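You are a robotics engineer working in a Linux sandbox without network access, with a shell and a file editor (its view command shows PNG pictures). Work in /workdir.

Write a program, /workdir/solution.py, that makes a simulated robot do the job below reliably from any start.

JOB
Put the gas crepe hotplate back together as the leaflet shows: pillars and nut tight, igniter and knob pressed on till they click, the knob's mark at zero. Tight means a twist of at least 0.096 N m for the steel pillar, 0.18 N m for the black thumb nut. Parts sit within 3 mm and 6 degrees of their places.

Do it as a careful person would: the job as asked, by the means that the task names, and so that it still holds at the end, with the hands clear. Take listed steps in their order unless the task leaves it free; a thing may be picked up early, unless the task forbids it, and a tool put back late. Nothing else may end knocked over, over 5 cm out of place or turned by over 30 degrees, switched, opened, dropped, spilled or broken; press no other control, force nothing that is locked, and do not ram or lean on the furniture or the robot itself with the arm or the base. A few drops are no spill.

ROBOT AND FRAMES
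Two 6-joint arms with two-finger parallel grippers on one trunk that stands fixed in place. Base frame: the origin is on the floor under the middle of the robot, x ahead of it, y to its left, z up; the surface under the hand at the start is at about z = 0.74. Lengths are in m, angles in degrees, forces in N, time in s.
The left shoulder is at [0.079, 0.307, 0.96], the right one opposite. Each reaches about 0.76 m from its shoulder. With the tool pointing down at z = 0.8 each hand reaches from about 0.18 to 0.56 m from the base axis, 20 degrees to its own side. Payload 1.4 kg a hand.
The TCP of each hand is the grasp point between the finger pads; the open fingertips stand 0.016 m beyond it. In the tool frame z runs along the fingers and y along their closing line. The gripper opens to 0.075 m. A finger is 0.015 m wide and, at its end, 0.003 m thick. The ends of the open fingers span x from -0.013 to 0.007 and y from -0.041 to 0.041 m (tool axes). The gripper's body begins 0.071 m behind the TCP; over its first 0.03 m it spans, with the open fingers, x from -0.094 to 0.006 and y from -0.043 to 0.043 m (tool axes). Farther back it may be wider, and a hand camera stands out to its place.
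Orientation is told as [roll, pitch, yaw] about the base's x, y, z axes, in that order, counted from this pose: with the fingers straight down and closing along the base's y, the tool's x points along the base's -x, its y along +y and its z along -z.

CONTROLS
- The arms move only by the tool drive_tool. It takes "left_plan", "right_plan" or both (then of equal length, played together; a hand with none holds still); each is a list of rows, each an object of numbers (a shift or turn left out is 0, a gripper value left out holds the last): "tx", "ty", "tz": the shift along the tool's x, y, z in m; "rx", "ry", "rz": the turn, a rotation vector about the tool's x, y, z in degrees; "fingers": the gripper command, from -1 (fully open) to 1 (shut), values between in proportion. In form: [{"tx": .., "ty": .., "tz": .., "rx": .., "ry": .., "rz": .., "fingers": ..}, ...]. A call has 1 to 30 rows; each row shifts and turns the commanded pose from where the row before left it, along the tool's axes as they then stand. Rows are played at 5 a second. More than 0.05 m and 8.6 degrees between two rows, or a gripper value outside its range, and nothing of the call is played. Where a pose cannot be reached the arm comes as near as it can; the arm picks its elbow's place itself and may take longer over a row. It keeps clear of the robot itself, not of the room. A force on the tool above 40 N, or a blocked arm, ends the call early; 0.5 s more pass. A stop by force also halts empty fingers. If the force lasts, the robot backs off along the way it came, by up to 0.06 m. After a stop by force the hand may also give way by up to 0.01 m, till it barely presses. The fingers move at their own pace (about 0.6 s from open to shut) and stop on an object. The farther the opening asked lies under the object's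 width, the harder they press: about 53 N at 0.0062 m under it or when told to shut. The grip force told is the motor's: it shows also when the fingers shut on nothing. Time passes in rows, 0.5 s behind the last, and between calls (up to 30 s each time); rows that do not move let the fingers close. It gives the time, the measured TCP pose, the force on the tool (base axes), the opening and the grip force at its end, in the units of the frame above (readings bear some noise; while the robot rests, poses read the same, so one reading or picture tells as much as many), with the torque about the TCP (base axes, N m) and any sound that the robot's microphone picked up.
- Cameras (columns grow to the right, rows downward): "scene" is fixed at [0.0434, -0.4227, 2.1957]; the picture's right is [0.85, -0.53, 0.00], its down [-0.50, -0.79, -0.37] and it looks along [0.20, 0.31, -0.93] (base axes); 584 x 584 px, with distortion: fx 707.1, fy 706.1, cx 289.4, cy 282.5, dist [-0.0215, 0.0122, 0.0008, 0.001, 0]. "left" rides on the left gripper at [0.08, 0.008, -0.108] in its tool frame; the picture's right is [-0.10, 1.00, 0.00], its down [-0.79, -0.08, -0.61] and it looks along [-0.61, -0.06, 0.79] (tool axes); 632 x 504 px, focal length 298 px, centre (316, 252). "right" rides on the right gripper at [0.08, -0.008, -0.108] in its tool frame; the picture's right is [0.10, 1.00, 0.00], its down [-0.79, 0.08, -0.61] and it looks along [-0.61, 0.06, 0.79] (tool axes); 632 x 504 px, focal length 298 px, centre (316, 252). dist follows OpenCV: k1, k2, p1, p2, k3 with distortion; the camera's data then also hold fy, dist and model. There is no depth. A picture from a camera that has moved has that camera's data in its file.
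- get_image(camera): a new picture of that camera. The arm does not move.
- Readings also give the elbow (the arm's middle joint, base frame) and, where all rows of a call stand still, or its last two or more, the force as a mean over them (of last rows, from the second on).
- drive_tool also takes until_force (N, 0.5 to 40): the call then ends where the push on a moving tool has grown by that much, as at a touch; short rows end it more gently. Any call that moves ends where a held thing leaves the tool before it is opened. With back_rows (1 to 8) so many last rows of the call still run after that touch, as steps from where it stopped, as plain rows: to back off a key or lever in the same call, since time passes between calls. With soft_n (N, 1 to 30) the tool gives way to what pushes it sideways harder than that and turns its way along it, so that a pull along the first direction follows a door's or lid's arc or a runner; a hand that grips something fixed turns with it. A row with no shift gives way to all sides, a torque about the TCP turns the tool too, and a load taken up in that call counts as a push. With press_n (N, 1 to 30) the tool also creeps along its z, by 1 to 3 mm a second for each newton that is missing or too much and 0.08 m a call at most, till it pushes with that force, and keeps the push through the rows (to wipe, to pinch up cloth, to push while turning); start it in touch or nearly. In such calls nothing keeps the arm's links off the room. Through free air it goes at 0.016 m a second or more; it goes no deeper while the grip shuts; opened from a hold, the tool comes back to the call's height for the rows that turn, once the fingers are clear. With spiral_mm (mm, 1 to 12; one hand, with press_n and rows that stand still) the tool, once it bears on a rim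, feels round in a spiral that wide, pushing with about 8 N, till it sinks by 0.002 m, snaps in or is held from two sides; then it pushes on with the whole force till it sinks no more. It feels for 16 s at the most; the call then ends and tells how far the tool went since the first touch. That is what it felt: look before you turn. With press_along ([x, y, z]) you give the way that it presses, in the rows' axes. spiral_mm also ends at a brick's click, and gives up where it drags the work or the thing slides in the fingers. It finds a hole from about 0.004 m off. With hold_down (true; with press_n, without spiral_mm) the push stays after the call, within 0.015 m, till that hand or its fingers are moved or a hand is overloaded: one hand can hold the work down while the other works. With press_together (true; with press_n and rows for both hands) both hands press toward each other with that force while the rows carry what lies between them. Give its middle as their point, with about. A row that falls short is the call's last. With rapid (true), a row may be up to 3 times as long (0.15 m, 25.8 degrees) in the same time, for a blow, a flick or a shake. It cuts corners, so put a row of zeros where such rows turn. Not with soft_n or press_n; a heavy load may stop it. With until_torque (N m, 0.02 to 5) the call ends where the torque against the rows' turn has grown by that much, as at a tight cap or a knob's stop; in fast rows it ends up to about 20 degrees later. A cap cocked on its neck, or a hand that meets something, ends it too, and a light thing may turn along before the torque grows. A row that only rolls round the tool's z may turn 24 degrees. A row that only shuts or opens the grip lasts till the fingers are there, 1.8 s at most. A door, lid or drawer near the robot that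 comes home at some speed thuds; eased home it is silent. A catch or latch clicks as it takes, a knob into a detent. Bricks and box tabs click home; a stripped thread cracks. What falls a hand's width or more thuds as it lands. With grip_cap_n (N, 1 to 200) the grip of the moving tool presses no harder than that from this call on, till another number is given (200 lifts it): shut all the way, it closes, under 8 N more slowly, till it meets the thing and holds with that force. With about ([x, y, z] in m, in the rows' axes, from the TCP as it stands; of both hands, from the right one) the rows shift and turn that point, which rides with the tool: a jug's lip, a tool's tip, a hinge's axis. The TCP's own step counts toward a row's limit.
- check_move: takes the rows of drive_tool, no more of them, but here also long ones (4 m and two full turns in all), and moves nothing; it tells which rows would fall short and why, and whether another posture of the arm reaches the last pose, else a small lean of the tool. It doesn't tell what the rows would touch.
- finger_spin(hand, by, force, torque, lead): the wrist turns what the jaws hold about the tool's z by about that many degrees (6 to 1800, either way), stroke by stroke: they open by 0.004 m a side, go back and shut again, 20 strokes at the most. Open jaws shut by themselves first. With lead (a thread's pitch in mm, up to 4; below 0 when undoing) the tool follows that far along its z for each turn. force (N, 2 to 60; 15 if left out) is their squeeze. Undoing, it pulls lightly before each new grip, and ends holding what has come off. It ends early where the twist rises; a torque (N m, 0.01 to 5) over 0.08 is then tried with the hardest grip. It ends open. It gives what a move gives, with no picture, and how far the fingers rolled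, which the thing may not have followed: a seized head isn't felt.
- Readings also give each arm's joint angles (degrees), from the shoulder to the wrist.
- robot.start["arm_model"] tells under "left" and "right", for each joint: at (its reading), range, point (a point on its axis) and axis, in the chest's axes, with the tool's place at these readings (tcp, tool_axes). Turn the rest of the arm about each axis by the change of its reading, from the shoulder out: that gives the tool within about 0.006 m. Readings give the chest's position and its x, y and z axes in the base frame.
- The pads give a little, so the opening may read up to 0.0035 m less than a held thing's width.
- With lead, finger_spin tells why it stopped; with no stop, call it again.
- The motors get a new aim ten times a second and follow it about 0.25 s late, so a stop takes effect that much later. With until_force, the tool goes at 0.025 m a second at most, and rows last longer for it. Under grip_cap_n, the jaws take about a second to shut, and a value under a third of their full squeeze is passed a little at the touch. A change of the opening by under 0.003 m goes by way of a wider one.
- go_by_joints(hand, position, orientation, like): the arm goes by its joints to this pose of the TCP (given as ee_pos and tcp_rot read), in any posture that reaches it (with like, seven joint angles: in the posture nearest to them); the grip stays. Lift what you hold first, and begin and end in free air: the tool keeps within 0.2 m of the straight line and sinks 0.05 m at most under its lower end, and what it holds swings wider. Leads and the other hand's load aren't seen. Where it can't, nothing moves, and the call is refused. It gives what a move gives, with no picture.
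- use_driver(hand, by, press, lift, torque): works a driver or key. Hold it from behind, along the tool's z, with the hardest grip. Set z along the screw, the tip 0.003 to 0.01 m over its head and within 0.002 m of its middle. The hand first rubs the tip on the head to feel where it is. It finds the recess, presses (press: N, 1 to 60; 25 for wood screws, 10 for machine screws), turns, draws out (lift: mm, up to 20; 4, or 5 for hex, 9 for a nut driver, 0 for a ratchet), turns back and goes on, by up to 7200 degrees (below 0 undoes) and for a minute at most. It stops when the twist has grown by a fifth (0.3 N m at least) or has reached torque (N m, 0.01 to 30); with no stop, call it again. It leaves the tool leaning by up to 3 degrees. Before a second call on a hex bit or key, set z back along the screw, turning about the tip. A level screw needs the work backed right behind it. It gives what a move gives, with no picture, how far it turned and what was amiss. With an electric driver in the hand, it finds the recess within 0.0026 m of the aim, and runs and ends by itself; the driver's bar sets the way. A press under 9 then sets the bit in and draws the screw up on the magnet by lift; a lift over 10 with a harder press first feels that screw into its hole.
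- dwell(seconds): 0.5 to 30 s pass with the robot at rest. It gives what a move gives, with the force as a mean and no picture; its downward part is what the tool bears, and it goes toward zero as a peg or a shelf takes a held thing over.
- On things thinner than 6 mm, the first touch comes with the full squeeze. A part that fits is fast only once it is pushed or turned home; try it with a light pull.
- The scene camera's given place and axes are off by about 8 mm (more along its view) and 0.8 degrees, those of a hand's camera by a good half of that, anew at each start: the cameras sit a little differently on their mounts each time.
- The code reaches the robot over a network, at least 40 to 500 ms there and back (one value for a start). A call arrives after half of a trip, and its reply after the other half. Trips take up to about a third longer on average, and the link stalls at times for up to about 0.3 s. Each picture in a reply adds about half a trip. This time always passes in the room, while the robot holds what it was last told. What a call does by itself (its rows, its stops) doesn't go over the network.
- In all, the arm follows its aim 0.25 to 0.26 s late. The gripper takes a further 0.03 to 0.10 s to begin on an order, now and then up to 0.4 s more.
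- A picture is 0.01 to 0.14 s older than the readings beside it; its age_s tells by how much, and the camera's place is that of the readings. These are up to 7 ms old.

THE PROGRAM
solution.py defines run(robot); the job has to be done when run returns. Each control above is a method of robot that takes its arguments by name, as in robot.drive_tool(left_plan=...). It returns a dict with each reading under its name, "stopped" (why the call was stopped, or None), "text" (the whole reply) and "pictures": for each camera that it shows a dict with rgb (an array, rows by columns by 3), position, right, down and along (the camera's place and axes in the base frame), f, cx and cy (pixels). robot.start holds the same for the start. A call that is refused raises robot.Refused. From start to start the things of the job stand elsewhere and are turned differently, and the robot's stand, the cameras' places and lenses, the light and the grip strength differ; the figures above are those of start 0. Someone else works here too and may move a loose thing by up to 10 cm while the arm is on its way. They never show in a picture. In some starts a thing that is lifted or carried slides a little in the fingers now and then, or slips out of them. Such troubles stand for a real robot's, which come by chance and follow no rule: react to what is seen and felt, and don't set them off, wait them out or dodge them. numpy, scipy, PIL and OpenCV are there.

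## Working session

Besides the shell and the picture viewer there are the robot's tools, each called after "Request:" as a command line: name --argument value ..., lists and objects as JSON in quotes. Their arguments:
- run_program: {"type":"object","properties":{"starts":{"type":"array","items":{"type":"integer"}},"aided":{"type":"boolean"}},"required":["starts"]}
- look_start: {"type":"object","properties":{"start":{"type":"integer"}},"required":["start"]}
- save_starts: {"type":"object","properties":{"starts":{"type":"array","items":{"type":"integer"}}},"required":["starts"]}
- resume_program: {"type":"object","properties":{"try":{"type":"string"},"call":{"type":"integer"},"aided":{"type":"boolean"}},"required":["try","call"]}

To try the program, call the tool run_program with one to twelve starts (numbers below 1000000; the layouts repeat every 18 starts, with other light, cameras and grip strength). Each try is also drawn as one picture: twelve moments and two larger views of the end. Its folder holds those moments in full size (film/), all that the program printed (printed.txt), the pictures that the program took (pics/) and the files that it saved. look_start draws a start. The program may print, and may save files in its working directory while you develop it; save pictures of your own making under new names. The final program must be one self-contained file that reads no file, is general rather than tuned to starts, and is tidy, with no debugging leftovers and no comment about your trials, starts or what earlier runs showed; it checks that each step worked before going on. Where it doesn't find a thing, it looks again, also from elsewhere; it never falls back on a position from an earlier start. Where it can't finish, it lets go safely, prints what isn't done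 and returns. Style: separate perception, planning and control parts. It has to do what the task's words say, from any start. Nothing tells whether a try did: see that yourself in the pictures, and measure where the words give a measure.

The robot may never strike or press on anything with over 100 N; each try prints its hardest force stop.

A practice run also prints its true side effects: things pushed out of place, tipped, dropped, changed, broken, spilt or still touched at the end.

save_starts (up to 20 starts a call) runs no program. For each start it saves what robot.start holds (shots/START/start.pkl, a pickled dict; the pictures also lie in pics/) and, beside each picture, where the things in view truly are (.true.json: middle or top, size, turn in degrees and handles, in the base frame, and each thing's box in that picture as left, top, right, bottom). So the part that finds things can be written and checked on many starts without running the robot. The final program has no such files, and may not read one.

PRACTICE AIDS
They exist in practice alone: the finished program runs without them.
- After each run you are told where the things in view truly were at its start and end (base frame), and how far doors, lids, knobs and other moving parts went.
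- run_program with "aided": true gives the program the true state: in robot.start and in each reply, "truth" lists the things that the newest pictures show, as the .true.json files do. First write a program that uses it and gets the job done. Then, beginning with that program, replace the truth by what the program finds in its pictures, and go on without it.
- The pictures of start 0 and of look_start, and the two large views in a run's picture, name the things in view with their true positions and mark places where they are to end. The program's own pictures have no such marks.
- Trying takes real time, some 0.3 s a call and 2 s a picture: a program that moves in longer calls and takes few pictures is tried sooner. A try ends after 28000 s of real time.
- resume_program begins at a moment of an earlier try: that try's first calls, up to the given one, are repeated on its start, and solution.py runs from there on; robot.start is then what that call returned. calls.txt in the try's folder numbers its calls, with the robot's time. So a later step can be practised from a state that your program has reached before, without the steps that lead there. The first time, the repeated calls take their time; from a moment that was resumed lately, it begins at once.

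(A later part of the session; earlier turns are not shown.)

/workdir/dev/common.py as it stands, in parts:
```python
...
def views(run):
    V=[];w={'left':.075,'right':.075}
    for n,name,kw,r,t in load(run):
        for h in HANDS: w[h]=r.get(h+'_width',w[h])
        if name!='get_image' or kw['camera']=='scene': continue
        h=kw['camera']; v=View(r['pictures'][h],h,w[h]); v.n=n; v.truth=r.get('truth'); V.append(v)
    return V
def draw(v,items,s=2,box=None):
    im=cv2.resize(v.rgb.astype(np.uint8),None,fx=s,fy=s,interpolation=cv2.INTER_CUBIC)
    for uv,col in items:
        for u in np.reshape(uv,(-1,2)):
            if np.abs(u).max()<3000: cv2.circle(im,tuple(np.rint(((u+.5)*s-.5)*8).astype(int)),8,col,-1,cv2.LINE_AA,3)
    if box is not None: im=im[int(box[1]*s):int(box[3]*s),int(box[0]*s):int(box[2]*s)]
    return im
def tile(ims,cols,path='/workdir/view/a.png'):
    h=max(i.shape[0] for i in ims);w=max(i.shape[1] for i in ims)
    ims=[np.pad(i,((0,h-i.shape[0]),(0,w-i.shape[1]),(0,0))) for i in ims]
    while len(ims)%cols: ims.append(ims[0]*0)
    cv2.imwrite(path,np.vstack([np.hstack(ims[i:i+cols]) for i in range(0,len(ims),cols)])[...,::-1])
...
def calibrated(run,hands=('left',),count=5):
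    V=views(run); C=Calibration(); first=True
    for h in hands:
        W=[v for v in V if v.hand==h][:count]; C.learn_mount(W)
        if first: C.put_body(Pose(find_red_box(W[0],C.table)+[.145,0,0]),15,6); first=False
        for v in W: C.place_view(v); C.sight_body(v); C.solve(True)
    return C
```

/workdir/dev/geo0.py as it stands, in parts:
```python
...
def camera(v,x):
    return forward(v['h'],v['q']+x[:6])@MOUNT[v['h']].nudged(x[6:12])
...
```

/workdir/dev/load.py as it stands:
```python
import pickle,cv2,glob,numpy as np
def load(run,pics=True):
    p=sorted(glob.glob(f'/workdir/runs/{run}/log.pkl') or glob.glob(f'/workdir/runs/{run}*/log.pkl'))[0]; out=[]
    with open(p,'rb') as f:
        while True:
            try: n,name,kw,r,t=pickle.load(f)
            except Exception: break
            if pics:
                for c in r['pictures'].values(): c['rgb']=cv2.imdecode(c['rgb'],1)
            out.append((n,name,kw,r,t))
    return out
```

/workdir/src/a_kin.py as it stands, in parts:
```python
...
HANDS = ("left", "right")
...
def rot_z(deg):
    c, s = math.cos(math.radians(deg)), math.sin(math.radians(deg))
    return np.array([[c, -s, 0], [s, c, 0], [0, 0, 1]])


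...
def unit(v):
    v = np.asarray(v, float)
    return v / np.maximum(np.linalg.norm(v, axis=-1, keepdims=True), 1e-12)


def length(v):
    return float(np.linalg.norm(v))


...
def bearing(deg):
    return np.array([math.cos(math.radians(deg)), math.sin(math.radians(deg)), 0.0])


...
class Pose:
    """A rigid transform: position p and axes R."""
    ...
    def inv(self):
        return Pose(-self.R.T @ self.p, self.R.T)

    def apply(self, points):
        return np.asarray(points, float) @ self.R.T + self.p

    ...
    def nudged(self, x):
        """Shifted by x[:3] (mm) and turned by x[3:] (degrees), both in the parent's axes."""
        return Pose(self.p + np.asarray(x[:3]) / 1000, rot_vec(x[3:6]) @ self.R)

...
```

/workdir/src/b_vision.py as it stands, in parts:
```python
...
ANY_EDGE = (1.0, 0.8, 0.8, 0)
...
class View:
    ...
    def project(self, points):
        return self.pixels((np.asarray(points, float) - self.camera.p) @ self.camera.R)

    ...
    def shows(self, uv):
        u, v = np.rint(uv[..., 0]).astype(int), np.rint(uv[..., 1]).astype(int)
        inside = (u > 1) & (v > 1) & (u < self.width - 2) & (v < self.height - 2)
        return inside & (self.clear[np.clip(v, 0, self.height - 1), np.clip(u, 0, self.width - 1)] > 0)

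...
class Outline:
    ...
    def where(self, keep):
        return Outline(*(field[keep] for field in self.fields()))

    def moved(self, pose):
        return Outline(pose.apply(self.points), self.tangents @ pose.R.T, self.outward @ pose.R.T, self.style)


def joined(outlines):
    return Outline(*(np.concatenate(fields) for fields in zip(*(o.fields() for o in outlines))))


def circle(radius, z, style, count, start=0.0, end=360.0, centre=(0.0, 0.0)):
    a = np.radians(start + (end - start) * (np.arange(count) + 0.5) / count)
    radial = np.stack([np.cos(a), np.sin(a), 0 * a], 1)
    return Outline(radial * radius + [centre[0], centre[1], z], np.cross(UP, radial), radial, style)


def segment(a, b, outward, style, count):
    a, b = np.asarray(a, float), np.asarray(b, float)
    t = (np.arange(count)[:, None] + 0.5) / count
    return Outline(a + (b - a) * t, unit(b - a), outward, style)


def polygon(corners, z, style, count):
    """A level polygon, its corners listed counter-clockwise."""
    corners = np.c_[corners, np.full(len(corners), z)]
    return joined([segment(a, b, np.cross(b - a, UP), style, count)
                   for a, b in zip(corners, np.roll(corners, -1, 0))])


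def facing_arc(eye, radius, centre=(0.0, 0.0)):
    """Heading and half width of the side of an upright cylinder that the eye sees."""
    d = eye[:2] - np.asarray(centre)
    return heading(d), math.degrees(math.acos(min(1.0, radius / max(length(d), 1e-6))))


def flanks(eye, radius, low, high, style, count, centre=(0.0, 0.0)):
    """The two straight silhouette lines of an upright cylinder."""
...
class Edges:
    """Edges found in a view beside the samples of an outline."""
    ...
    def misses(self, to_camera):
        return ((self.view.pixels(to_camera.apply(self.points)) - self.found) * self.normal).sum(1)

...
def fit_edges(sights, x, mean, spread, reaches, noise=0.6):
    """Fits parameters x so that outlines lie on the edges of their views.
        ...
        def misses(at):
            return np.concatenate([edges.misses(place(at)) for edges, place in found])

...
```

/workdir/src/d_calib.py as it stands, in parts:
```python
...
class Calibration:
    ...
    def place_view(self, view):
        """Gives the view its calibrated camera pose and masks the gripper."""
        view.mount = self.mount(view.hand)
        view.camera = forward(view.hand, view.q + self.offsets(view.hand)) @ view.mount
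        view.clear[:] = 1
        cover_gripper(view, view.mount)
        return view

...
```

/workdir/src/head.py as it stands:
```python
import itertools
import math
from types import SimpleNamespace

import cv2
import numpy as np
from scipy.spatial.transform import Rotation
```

View /workdir/view/a.png

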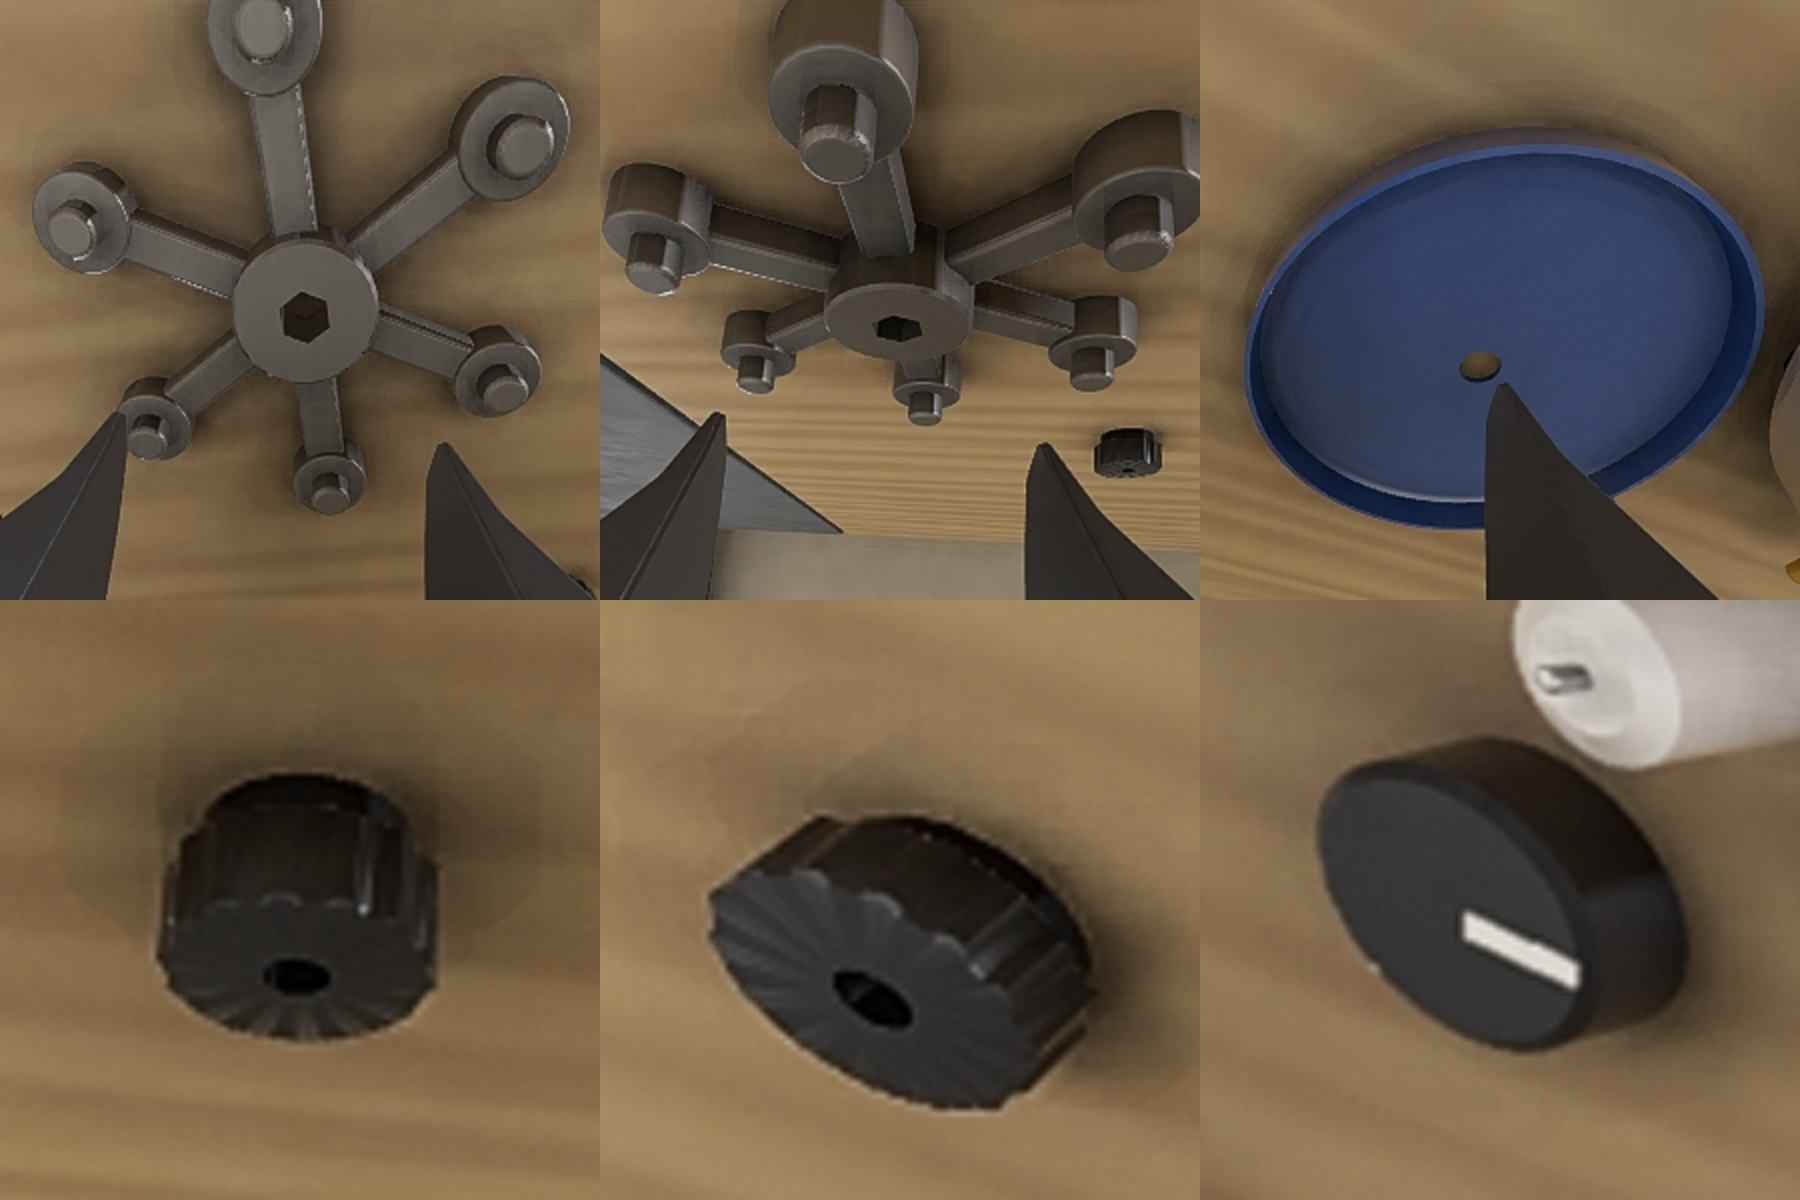

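```bash
cd /workdir/dev; cat > geo8.py <<'E'
from common import *
C=calibrated('005_start0',HANDS,9)
V={v.n:C.place_view(v) for v in views('005_start0')}
def hidden(P,eye,cyls):
    h=np.zeros(len(P),bool)
    t=np.geomspace(.0012,.15,40)[:,None,None]; Q=P+unit(eye-P)*t
    for cx,cy,r,z0,z1 in cyls:
        h|=((np.hypot(Q[...,0]-cx,Q[...,1]-cy)<r-.0003)&(Q[...,2]>z0+.0002)&(Q[...,2]<z1-.0003)).any(0)
    return h
def cyl_outline(eye,cyls,n=16):
    o=[]
    for cx,cy,r,z0,z1 in cyls:
        t,h=facing_arc(eye,r,(cx,cy))
        o+=[circle(r,z1,ANY_EDGE,n,centre=(cx,cy)),circle(r,z0,ANY_EDGE,n//2,t-h,t+h,(cx,cy)),flanks(eye,r,z0,z1,ANY_EDGE,3,(cx,cy))]
    return joined(o)
def burner(g):
    hr,hh,br,bh,sr,sh,aw,a0,a1,hx=g/1000
    cy=[(0,0,hr,0,hh)]+[(*(bearing(a)*.06)[:2],*q) for a in range(0,360,60) for q in ((br,0,bh),(sr,bh,sh))]
    def f(eye):
        o=cyl_outline(eye,cy)+polygon([(bearing(a)*hx)[:2] for a in range(0,360,60)],hh,ANY_EDGE,2)
        for a in range(0,360,60):
            P=Pose(R=rot_z(a)); e=P.inv().apply(eye)
            for s in (-1,1):
                o=o+segment((.02,s*aw,a1),(.047,s*aw,a1),(0,s,0),ANY_EDGE,6).moved(P)
                if e[1]*s>aw: o=o+segment((.02,s*aw,a0),(.047,s*aw,a0),(0,s,0),ANY_EDGE,6).moved(P)
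        return o
    return f,cy
def shield(g):
    r,h,ri,fl,hole=g/1000
    def f(eye):
        t,hh=facing_arc(eye,r)
        return circle(r,h,ANY_EDGE,60)+circle(ri,h,ANY_EDGE,30,t-60,t+60)+circle(r,0,ANY_EDGE,20,t-hh*.7,t+hh*.7)+circle(ri,fl,ANY_EDGE,20,t+120,t+240)+circle(hole,fl,ANY_EDGE,16)
    return f,[]
def nut(g):
    r,h,rc,hc,hole=g/1000; cy=[(0,0,r,hc,h),(0,0,rc,0,hc)]
    return (lambda eye: cyl_outline(eye,cy,24)+circle(hole,h,ANY_EDGE,10)),cy
def fit(shape,g0,gs,vs,pose0,ps=(8,8,2,1,1,10)):
    g=np.array(g0,float); X=[np.zeros(6) for v in vs]; ps=np.array(ps,float)
    for i,v in enumerate(vs):
        f,cy=shape(g)
        def ol(eye): o=f(eye); return o.where(~hidden(o.points,eye,cy))
        best=max((fit_edges([(v,ol,lambda x:v.camera.inv()@pose0.nudged(x))],[a,b,0,0,0,0],0,ps,(10,6,4,3,2)) for a in (-6,0,6) for b in (-6,0,6)),key=lambda r:r[2])
        X[i]=best[0]; print(best[0],best[2:])
    from scipy.optimize import least_squares
    for reach in (3,3,2,2,1.5):
        E=[]
        for v,x in zip(vs,X):
            T=v.camera.inv()@pose0.nudged(x); eye=T.inv().p; f,cy=shape(g); o=f(eye); k=~hidden(o.points,eye,cy); e=Edges(v,o.where(k),T,reach); E.append((e,k,eye))
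        def res(p):
            gg=p[:len(g)]; out=[(gg-g0)/gs*.3]
            for i,(v,(e,k,eye)) in enumerate(zip(vs,E)):
                x=p[len(g)+6*i:][:6]; e.points=shape(gg)[0](eye).points[k][e.kept]
                out+=[e.misses(v.camera.inv()@pose0.nudged(x))*e.weight,x/ps*.3]
            return np.concatenate(out)
        p=least_squares(res,np.r_[g,np.ravel(X)],loss='cauchy',f_scale=.5,diff_step=None,x_scale=1).x; g=p[:len(g)]; X=list(p[len(g):].reshape(-1,6))
    print(g,*X,sep='\n'); ims=[]
    for v,x,(e,k,eye) in zip(vs,X,E):
        uv=v.project(pose0.nudged(x).apply(shape(g)[0](eye).points[k])); lo=np.maximum(uv.min(0)-8,0); hi=uv.max(0)+8
        ims.append(draw(v,[(uv,(0,255,0))],s=int(640/(hi-lo).max()*2)/2,box=[*lo,*hi]))
    return ims
if __name__=='__main__':
  ims=fit(burner,[17,18,11,13,5,21,5,2,10,6.3],np.array([3,3,.1,3,2,.3,2,2,2,1]),[V[75],V[78]],Pose([.448,-.4,C.table],rot_z(-59+60)))
  ims+=fit(shield,[80,18,78,2,6.5],np.array([.1,.3,2,2,2]),[V[66],V[69]],Pose([.512,-.169,C.table]),(8,8,2,1,1,.01))
  ims+=fit(nut,[13.5,16,11,5,3],np.array([.3,.2,2,2,2]),[V[72],V[66]],Pose([.581,-.318,C.table]),(8,8,2,1,1,.01))
  tile(ims,3)
E
python3 geo8.py
```

```text
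[ 6.4708  1.0424 -3.925   0.2392  0.904   0.0396] (254.35231018066406, 482)
[ 6.5681 -0.8387 -2.152  -0.2221  0.3121 -0.1585] (222.6815643310547, 475)Traceback (most recent call last):
  File "/workdir/dev/geo8.py", line 62, in <module>
    ims=fit(burner,[17,18,11,13,5,21,5,2,10,6.3],np.array([3,3,.1,3,2,.3,2,2,2,1]),[V[75],V[78]],Pose([.448,-.4,C.table],rot_z(-59+60)))
  File "/workdir/dev/geo8.py", line 55, in fit
    p=least_squares(res,np.r_[g,np.ravel(X)],loss='cauchy',f_scale=.5,diff_step=None,x_scale=1).x; g=p[:len(g)]; X=list(p[len(g):].reshape(-1,6))
      ~~~~~~~~~~~~~^^^^^^^^^^^^^^^^^^^^^^^^^^^^^^^^^^^^^^^^^^^^^^^^^^^^^^^^^^^^^^^^^^^^^^^^^^^^
    return func(*args, **kwargs)
    result = trf(vector_fun.fun, vector_fun.jac, x0, f0, J0, lb, ub, ftol, xtol,
                 gtol, max_nfev, x_scale, loss_function, tr_solver,
                 tr_options.copy(), verbose, callback=callback_wrapped)
    return trf_no_bounds(
        fun, jac, x0, f0, J0, ftol, xtol, gtol, max_nfev, x_scale,
        loss_function, tr_solver, tr_options, verbose, callback=callback)
    f_new = fun(x_new)
    self._update_fun()
    ~~~~~~~~~~~~~~~~^^
    self.f = self.fun_wrapped(xp_copy(self.x))
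             ~~~~~~~~~~~~~~~~^^^^^^^^^^^^^^^^^
    return np.atleast_1d(self.fun(x))
                         ~~~~~~~~^^^
    return self.f(x, *self.args, **self.kwargs)
           ~~~~~~^^^^^^^^^^^^^^^^^^^^^^^^^^^^^^
  File "/workdir/dev/geo8.py", line 52, in res
    x=p[len(g)+6*i:][:6]; e.points=shape(gg)[0](eye).points[k][e.kept]
                                   ~~~~~~~~~~~~~~~~~~~~~~~~^^^
IndexError: boolean index did not match indexed array along axis 0; size of axis is 498 but size of corresponding boolean axis is 510
```

View /workdir/view/a.png

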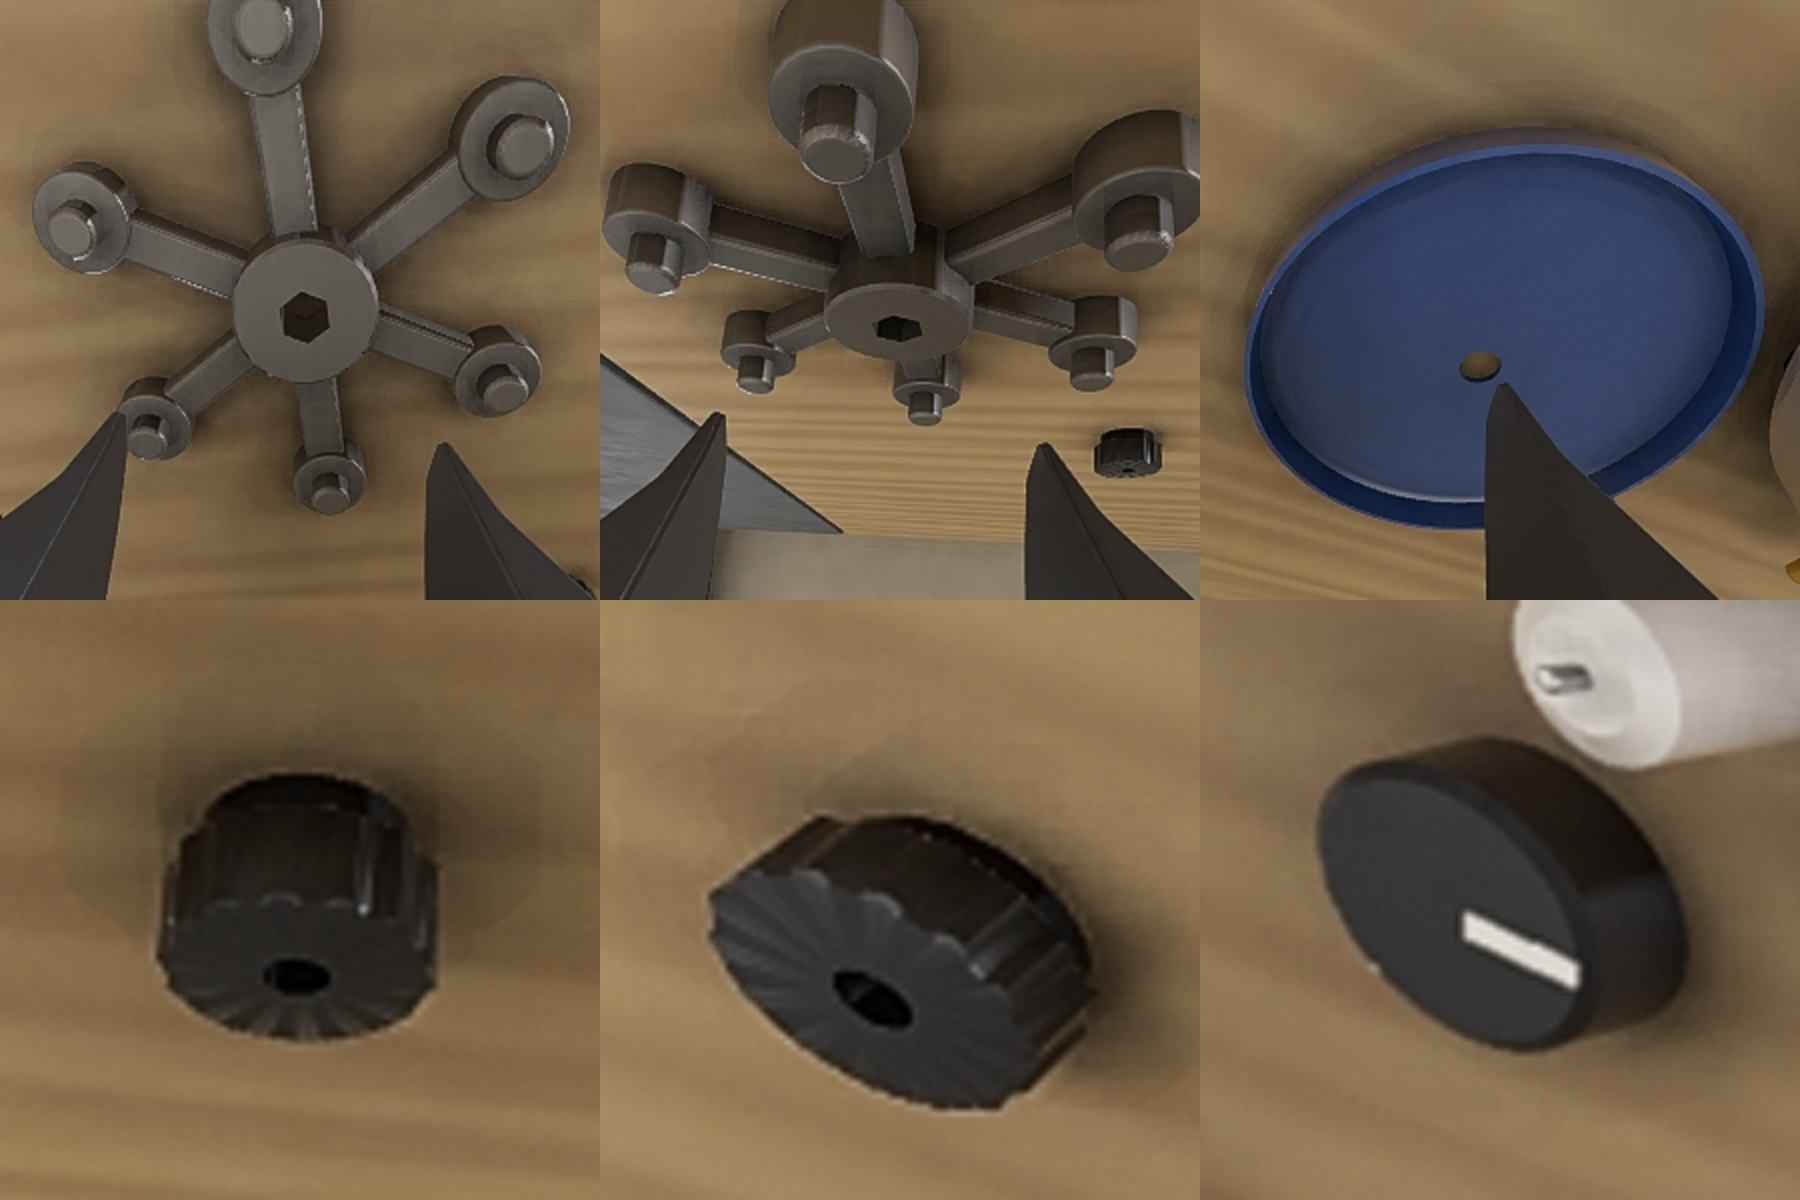

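```bash
cd /workdir/dev; sed -i 's/if e\[1\]\*s>aw:/if e[1]*s>.008:/' geo8.py; python3 geo8.py && python3 -c "
import cv2; a=cv2.imread('/workdir/view/a.png'); cv2.imwrite('/workdir/view/a.png',cv2.resize(a,None,fx=.75,fy=.75,interpolation=cv2.INTER_AREA))"
```

```text
[ 5.4267  0.2613 -3.3231 -0.8908  0.697  -0.0313] (243.59600830078125, 461)
[ 6.5681 -0.8387 -2.152  -0.2221  0.3121 -0.1585] (222.6815643310547, 475)
[18.409  18.3693 12.033  12.0842  5.9654 20.2772  5.775   1.031   9.678   6.9937]
[ 6.6686 -0.1047 -3.6965 -0.4931  0.408   0.1316]
[ 8.3819 -0.9285 -2.3004 -0.6382  0.2183 -0.3291]
[-2.1228 -1.0376  0.0254 -0.4179  0.1895 -0.    ] (7.867578983306885, 86)
[ 7.1686 -3.5564  0.5335  0.1416 -0.7371  0.    ] (12.586809158325195, 146)
[79.9921 18.0065 78.9368  1.5607  8.0352]
[ 2.6963 -1.0666 -2.1357 -3.7744  0.3773 -0.    ]
[ 7.4547 -3.2495  1.759  -1.0136 -0.3623  0.    ]
[ 7.1859  1.7499 -1.7433  0.1213  0.4657  0.    ] (51.178985595703125, 64)
[ 6.5597 -0.0774 -1.1267  0.3208  0.3326  0.    ] (49.80659484863281, 64)
[13.6641 15.5995 10.7775  5.4626  3.1354]
[ 5.7556  1.5779 -0.772   0.0017  0.3265 -0.    ]
[ 5.5454  0.8173 -0.0058 -0.3634  0.1742  0.    ]
```

View /workdir/view/a.png

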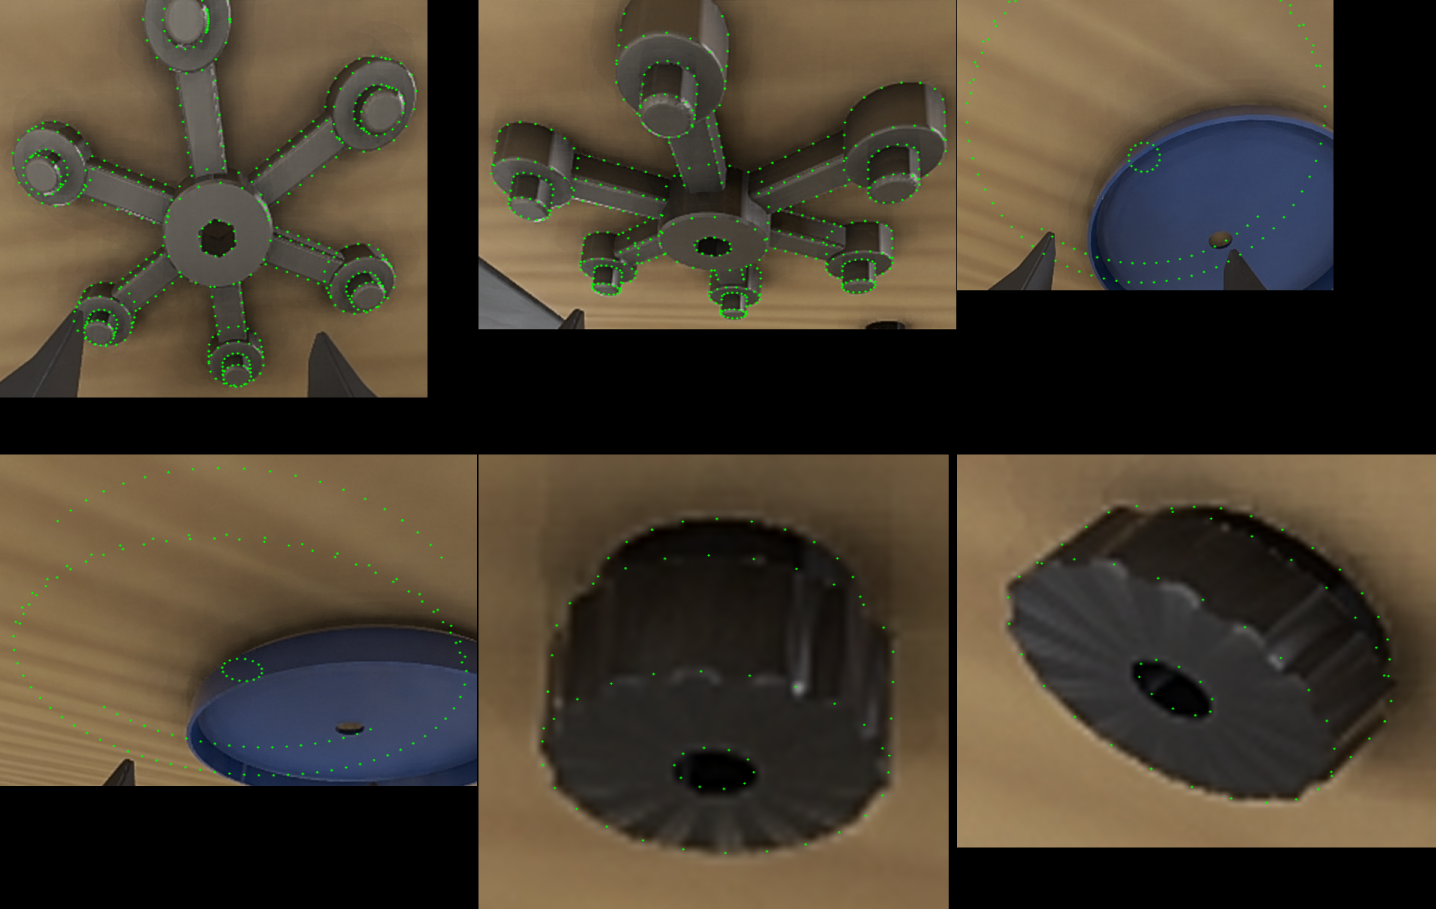

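```bash
cd /workdir/dev; cat > geo9.py <<'E'
from geo8 import *
L=load('005_start0',False)
last=None
for n,name,kw,r,t in L:
    for t in r.get('truth',[]):
        if 'shield' in t['name'] and t['centre']!=last: last=t['centre']; print(n,name,last,r.get('right_ee_pos'),r.get('time_s'))
ims=fit(shield,[80,18,78,2,6.5],np.array([.1,.3,2,2,2]),[V[66],V[69]],Pose([last[0]+.005,last[1],C.table]),(8,8,2,1,1,.01))
def cap(g):
    r,h,rc,hc=g/1000; cy=[(0,0,r,0,h)]
    return (lambda eye: cyl_outline(eye,cy,24)),cy
def crop(v,p,half,s):
    u,w=v.project(p).astype(int); return cv2.resize(v.rgb[max(0,w-half):w+half,max(0,u-half):u+half].astype(np.uint8),None,fx=s,fy=s,interpolation=cv2.INTER_CUBIC)
for p in ([.327,-.124,.748],[.378,-.134,.748],[.38,-.264,.748],[.634,-.005,.75],[.242,.283,.775]):
    c=[v for v in V.values() if v.shows(v.project(np.array(p))[None])[0] and (np.array(p)-v.camera.p)@v.camera.R[:,2]>0]
    c.sort(key=lambda v:length(v.camera.p-p))
    for v in c[:2]: ims.append(crop(v,np.array(p),50,4))
tile([cv2.resize(i,None,fx=.62,fy=.62,interpolation=cv2.INTER_AREA) if i.shape[1]>450 else i for i in ims],4)
E
python3 geo9.py
```

```text
0 start [0.512, -0.169, 0.749] [0.3214, -0.2291, 0.9777] 0.0
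64 go_by_joints [0.52, -0.152, 0.749] [0.5193, -0.1674, 0.8103] 61.4
65 dwell [0.539, -0.107, 0.749] [0.5198, -0.1667, 0.8111] 62.6
[ 0.3809  0.3538 -1.5429 -0.3276  0.1145  0.    ] (99.93873596191406, 129)
[ 0.522   0.8107 -1.3578 -0.3079  0.0984  0.    ] (85.09162139892578, 142)
[80.003  16.5184 77.9533  2.9074  6.9638]
[ 0.3798  0.3477 -0.0799 -0.3403  0.0588  0.    ]
[ 0.5656  0.8282  0.1603 -0.2648  0.0397  0.    ]
```

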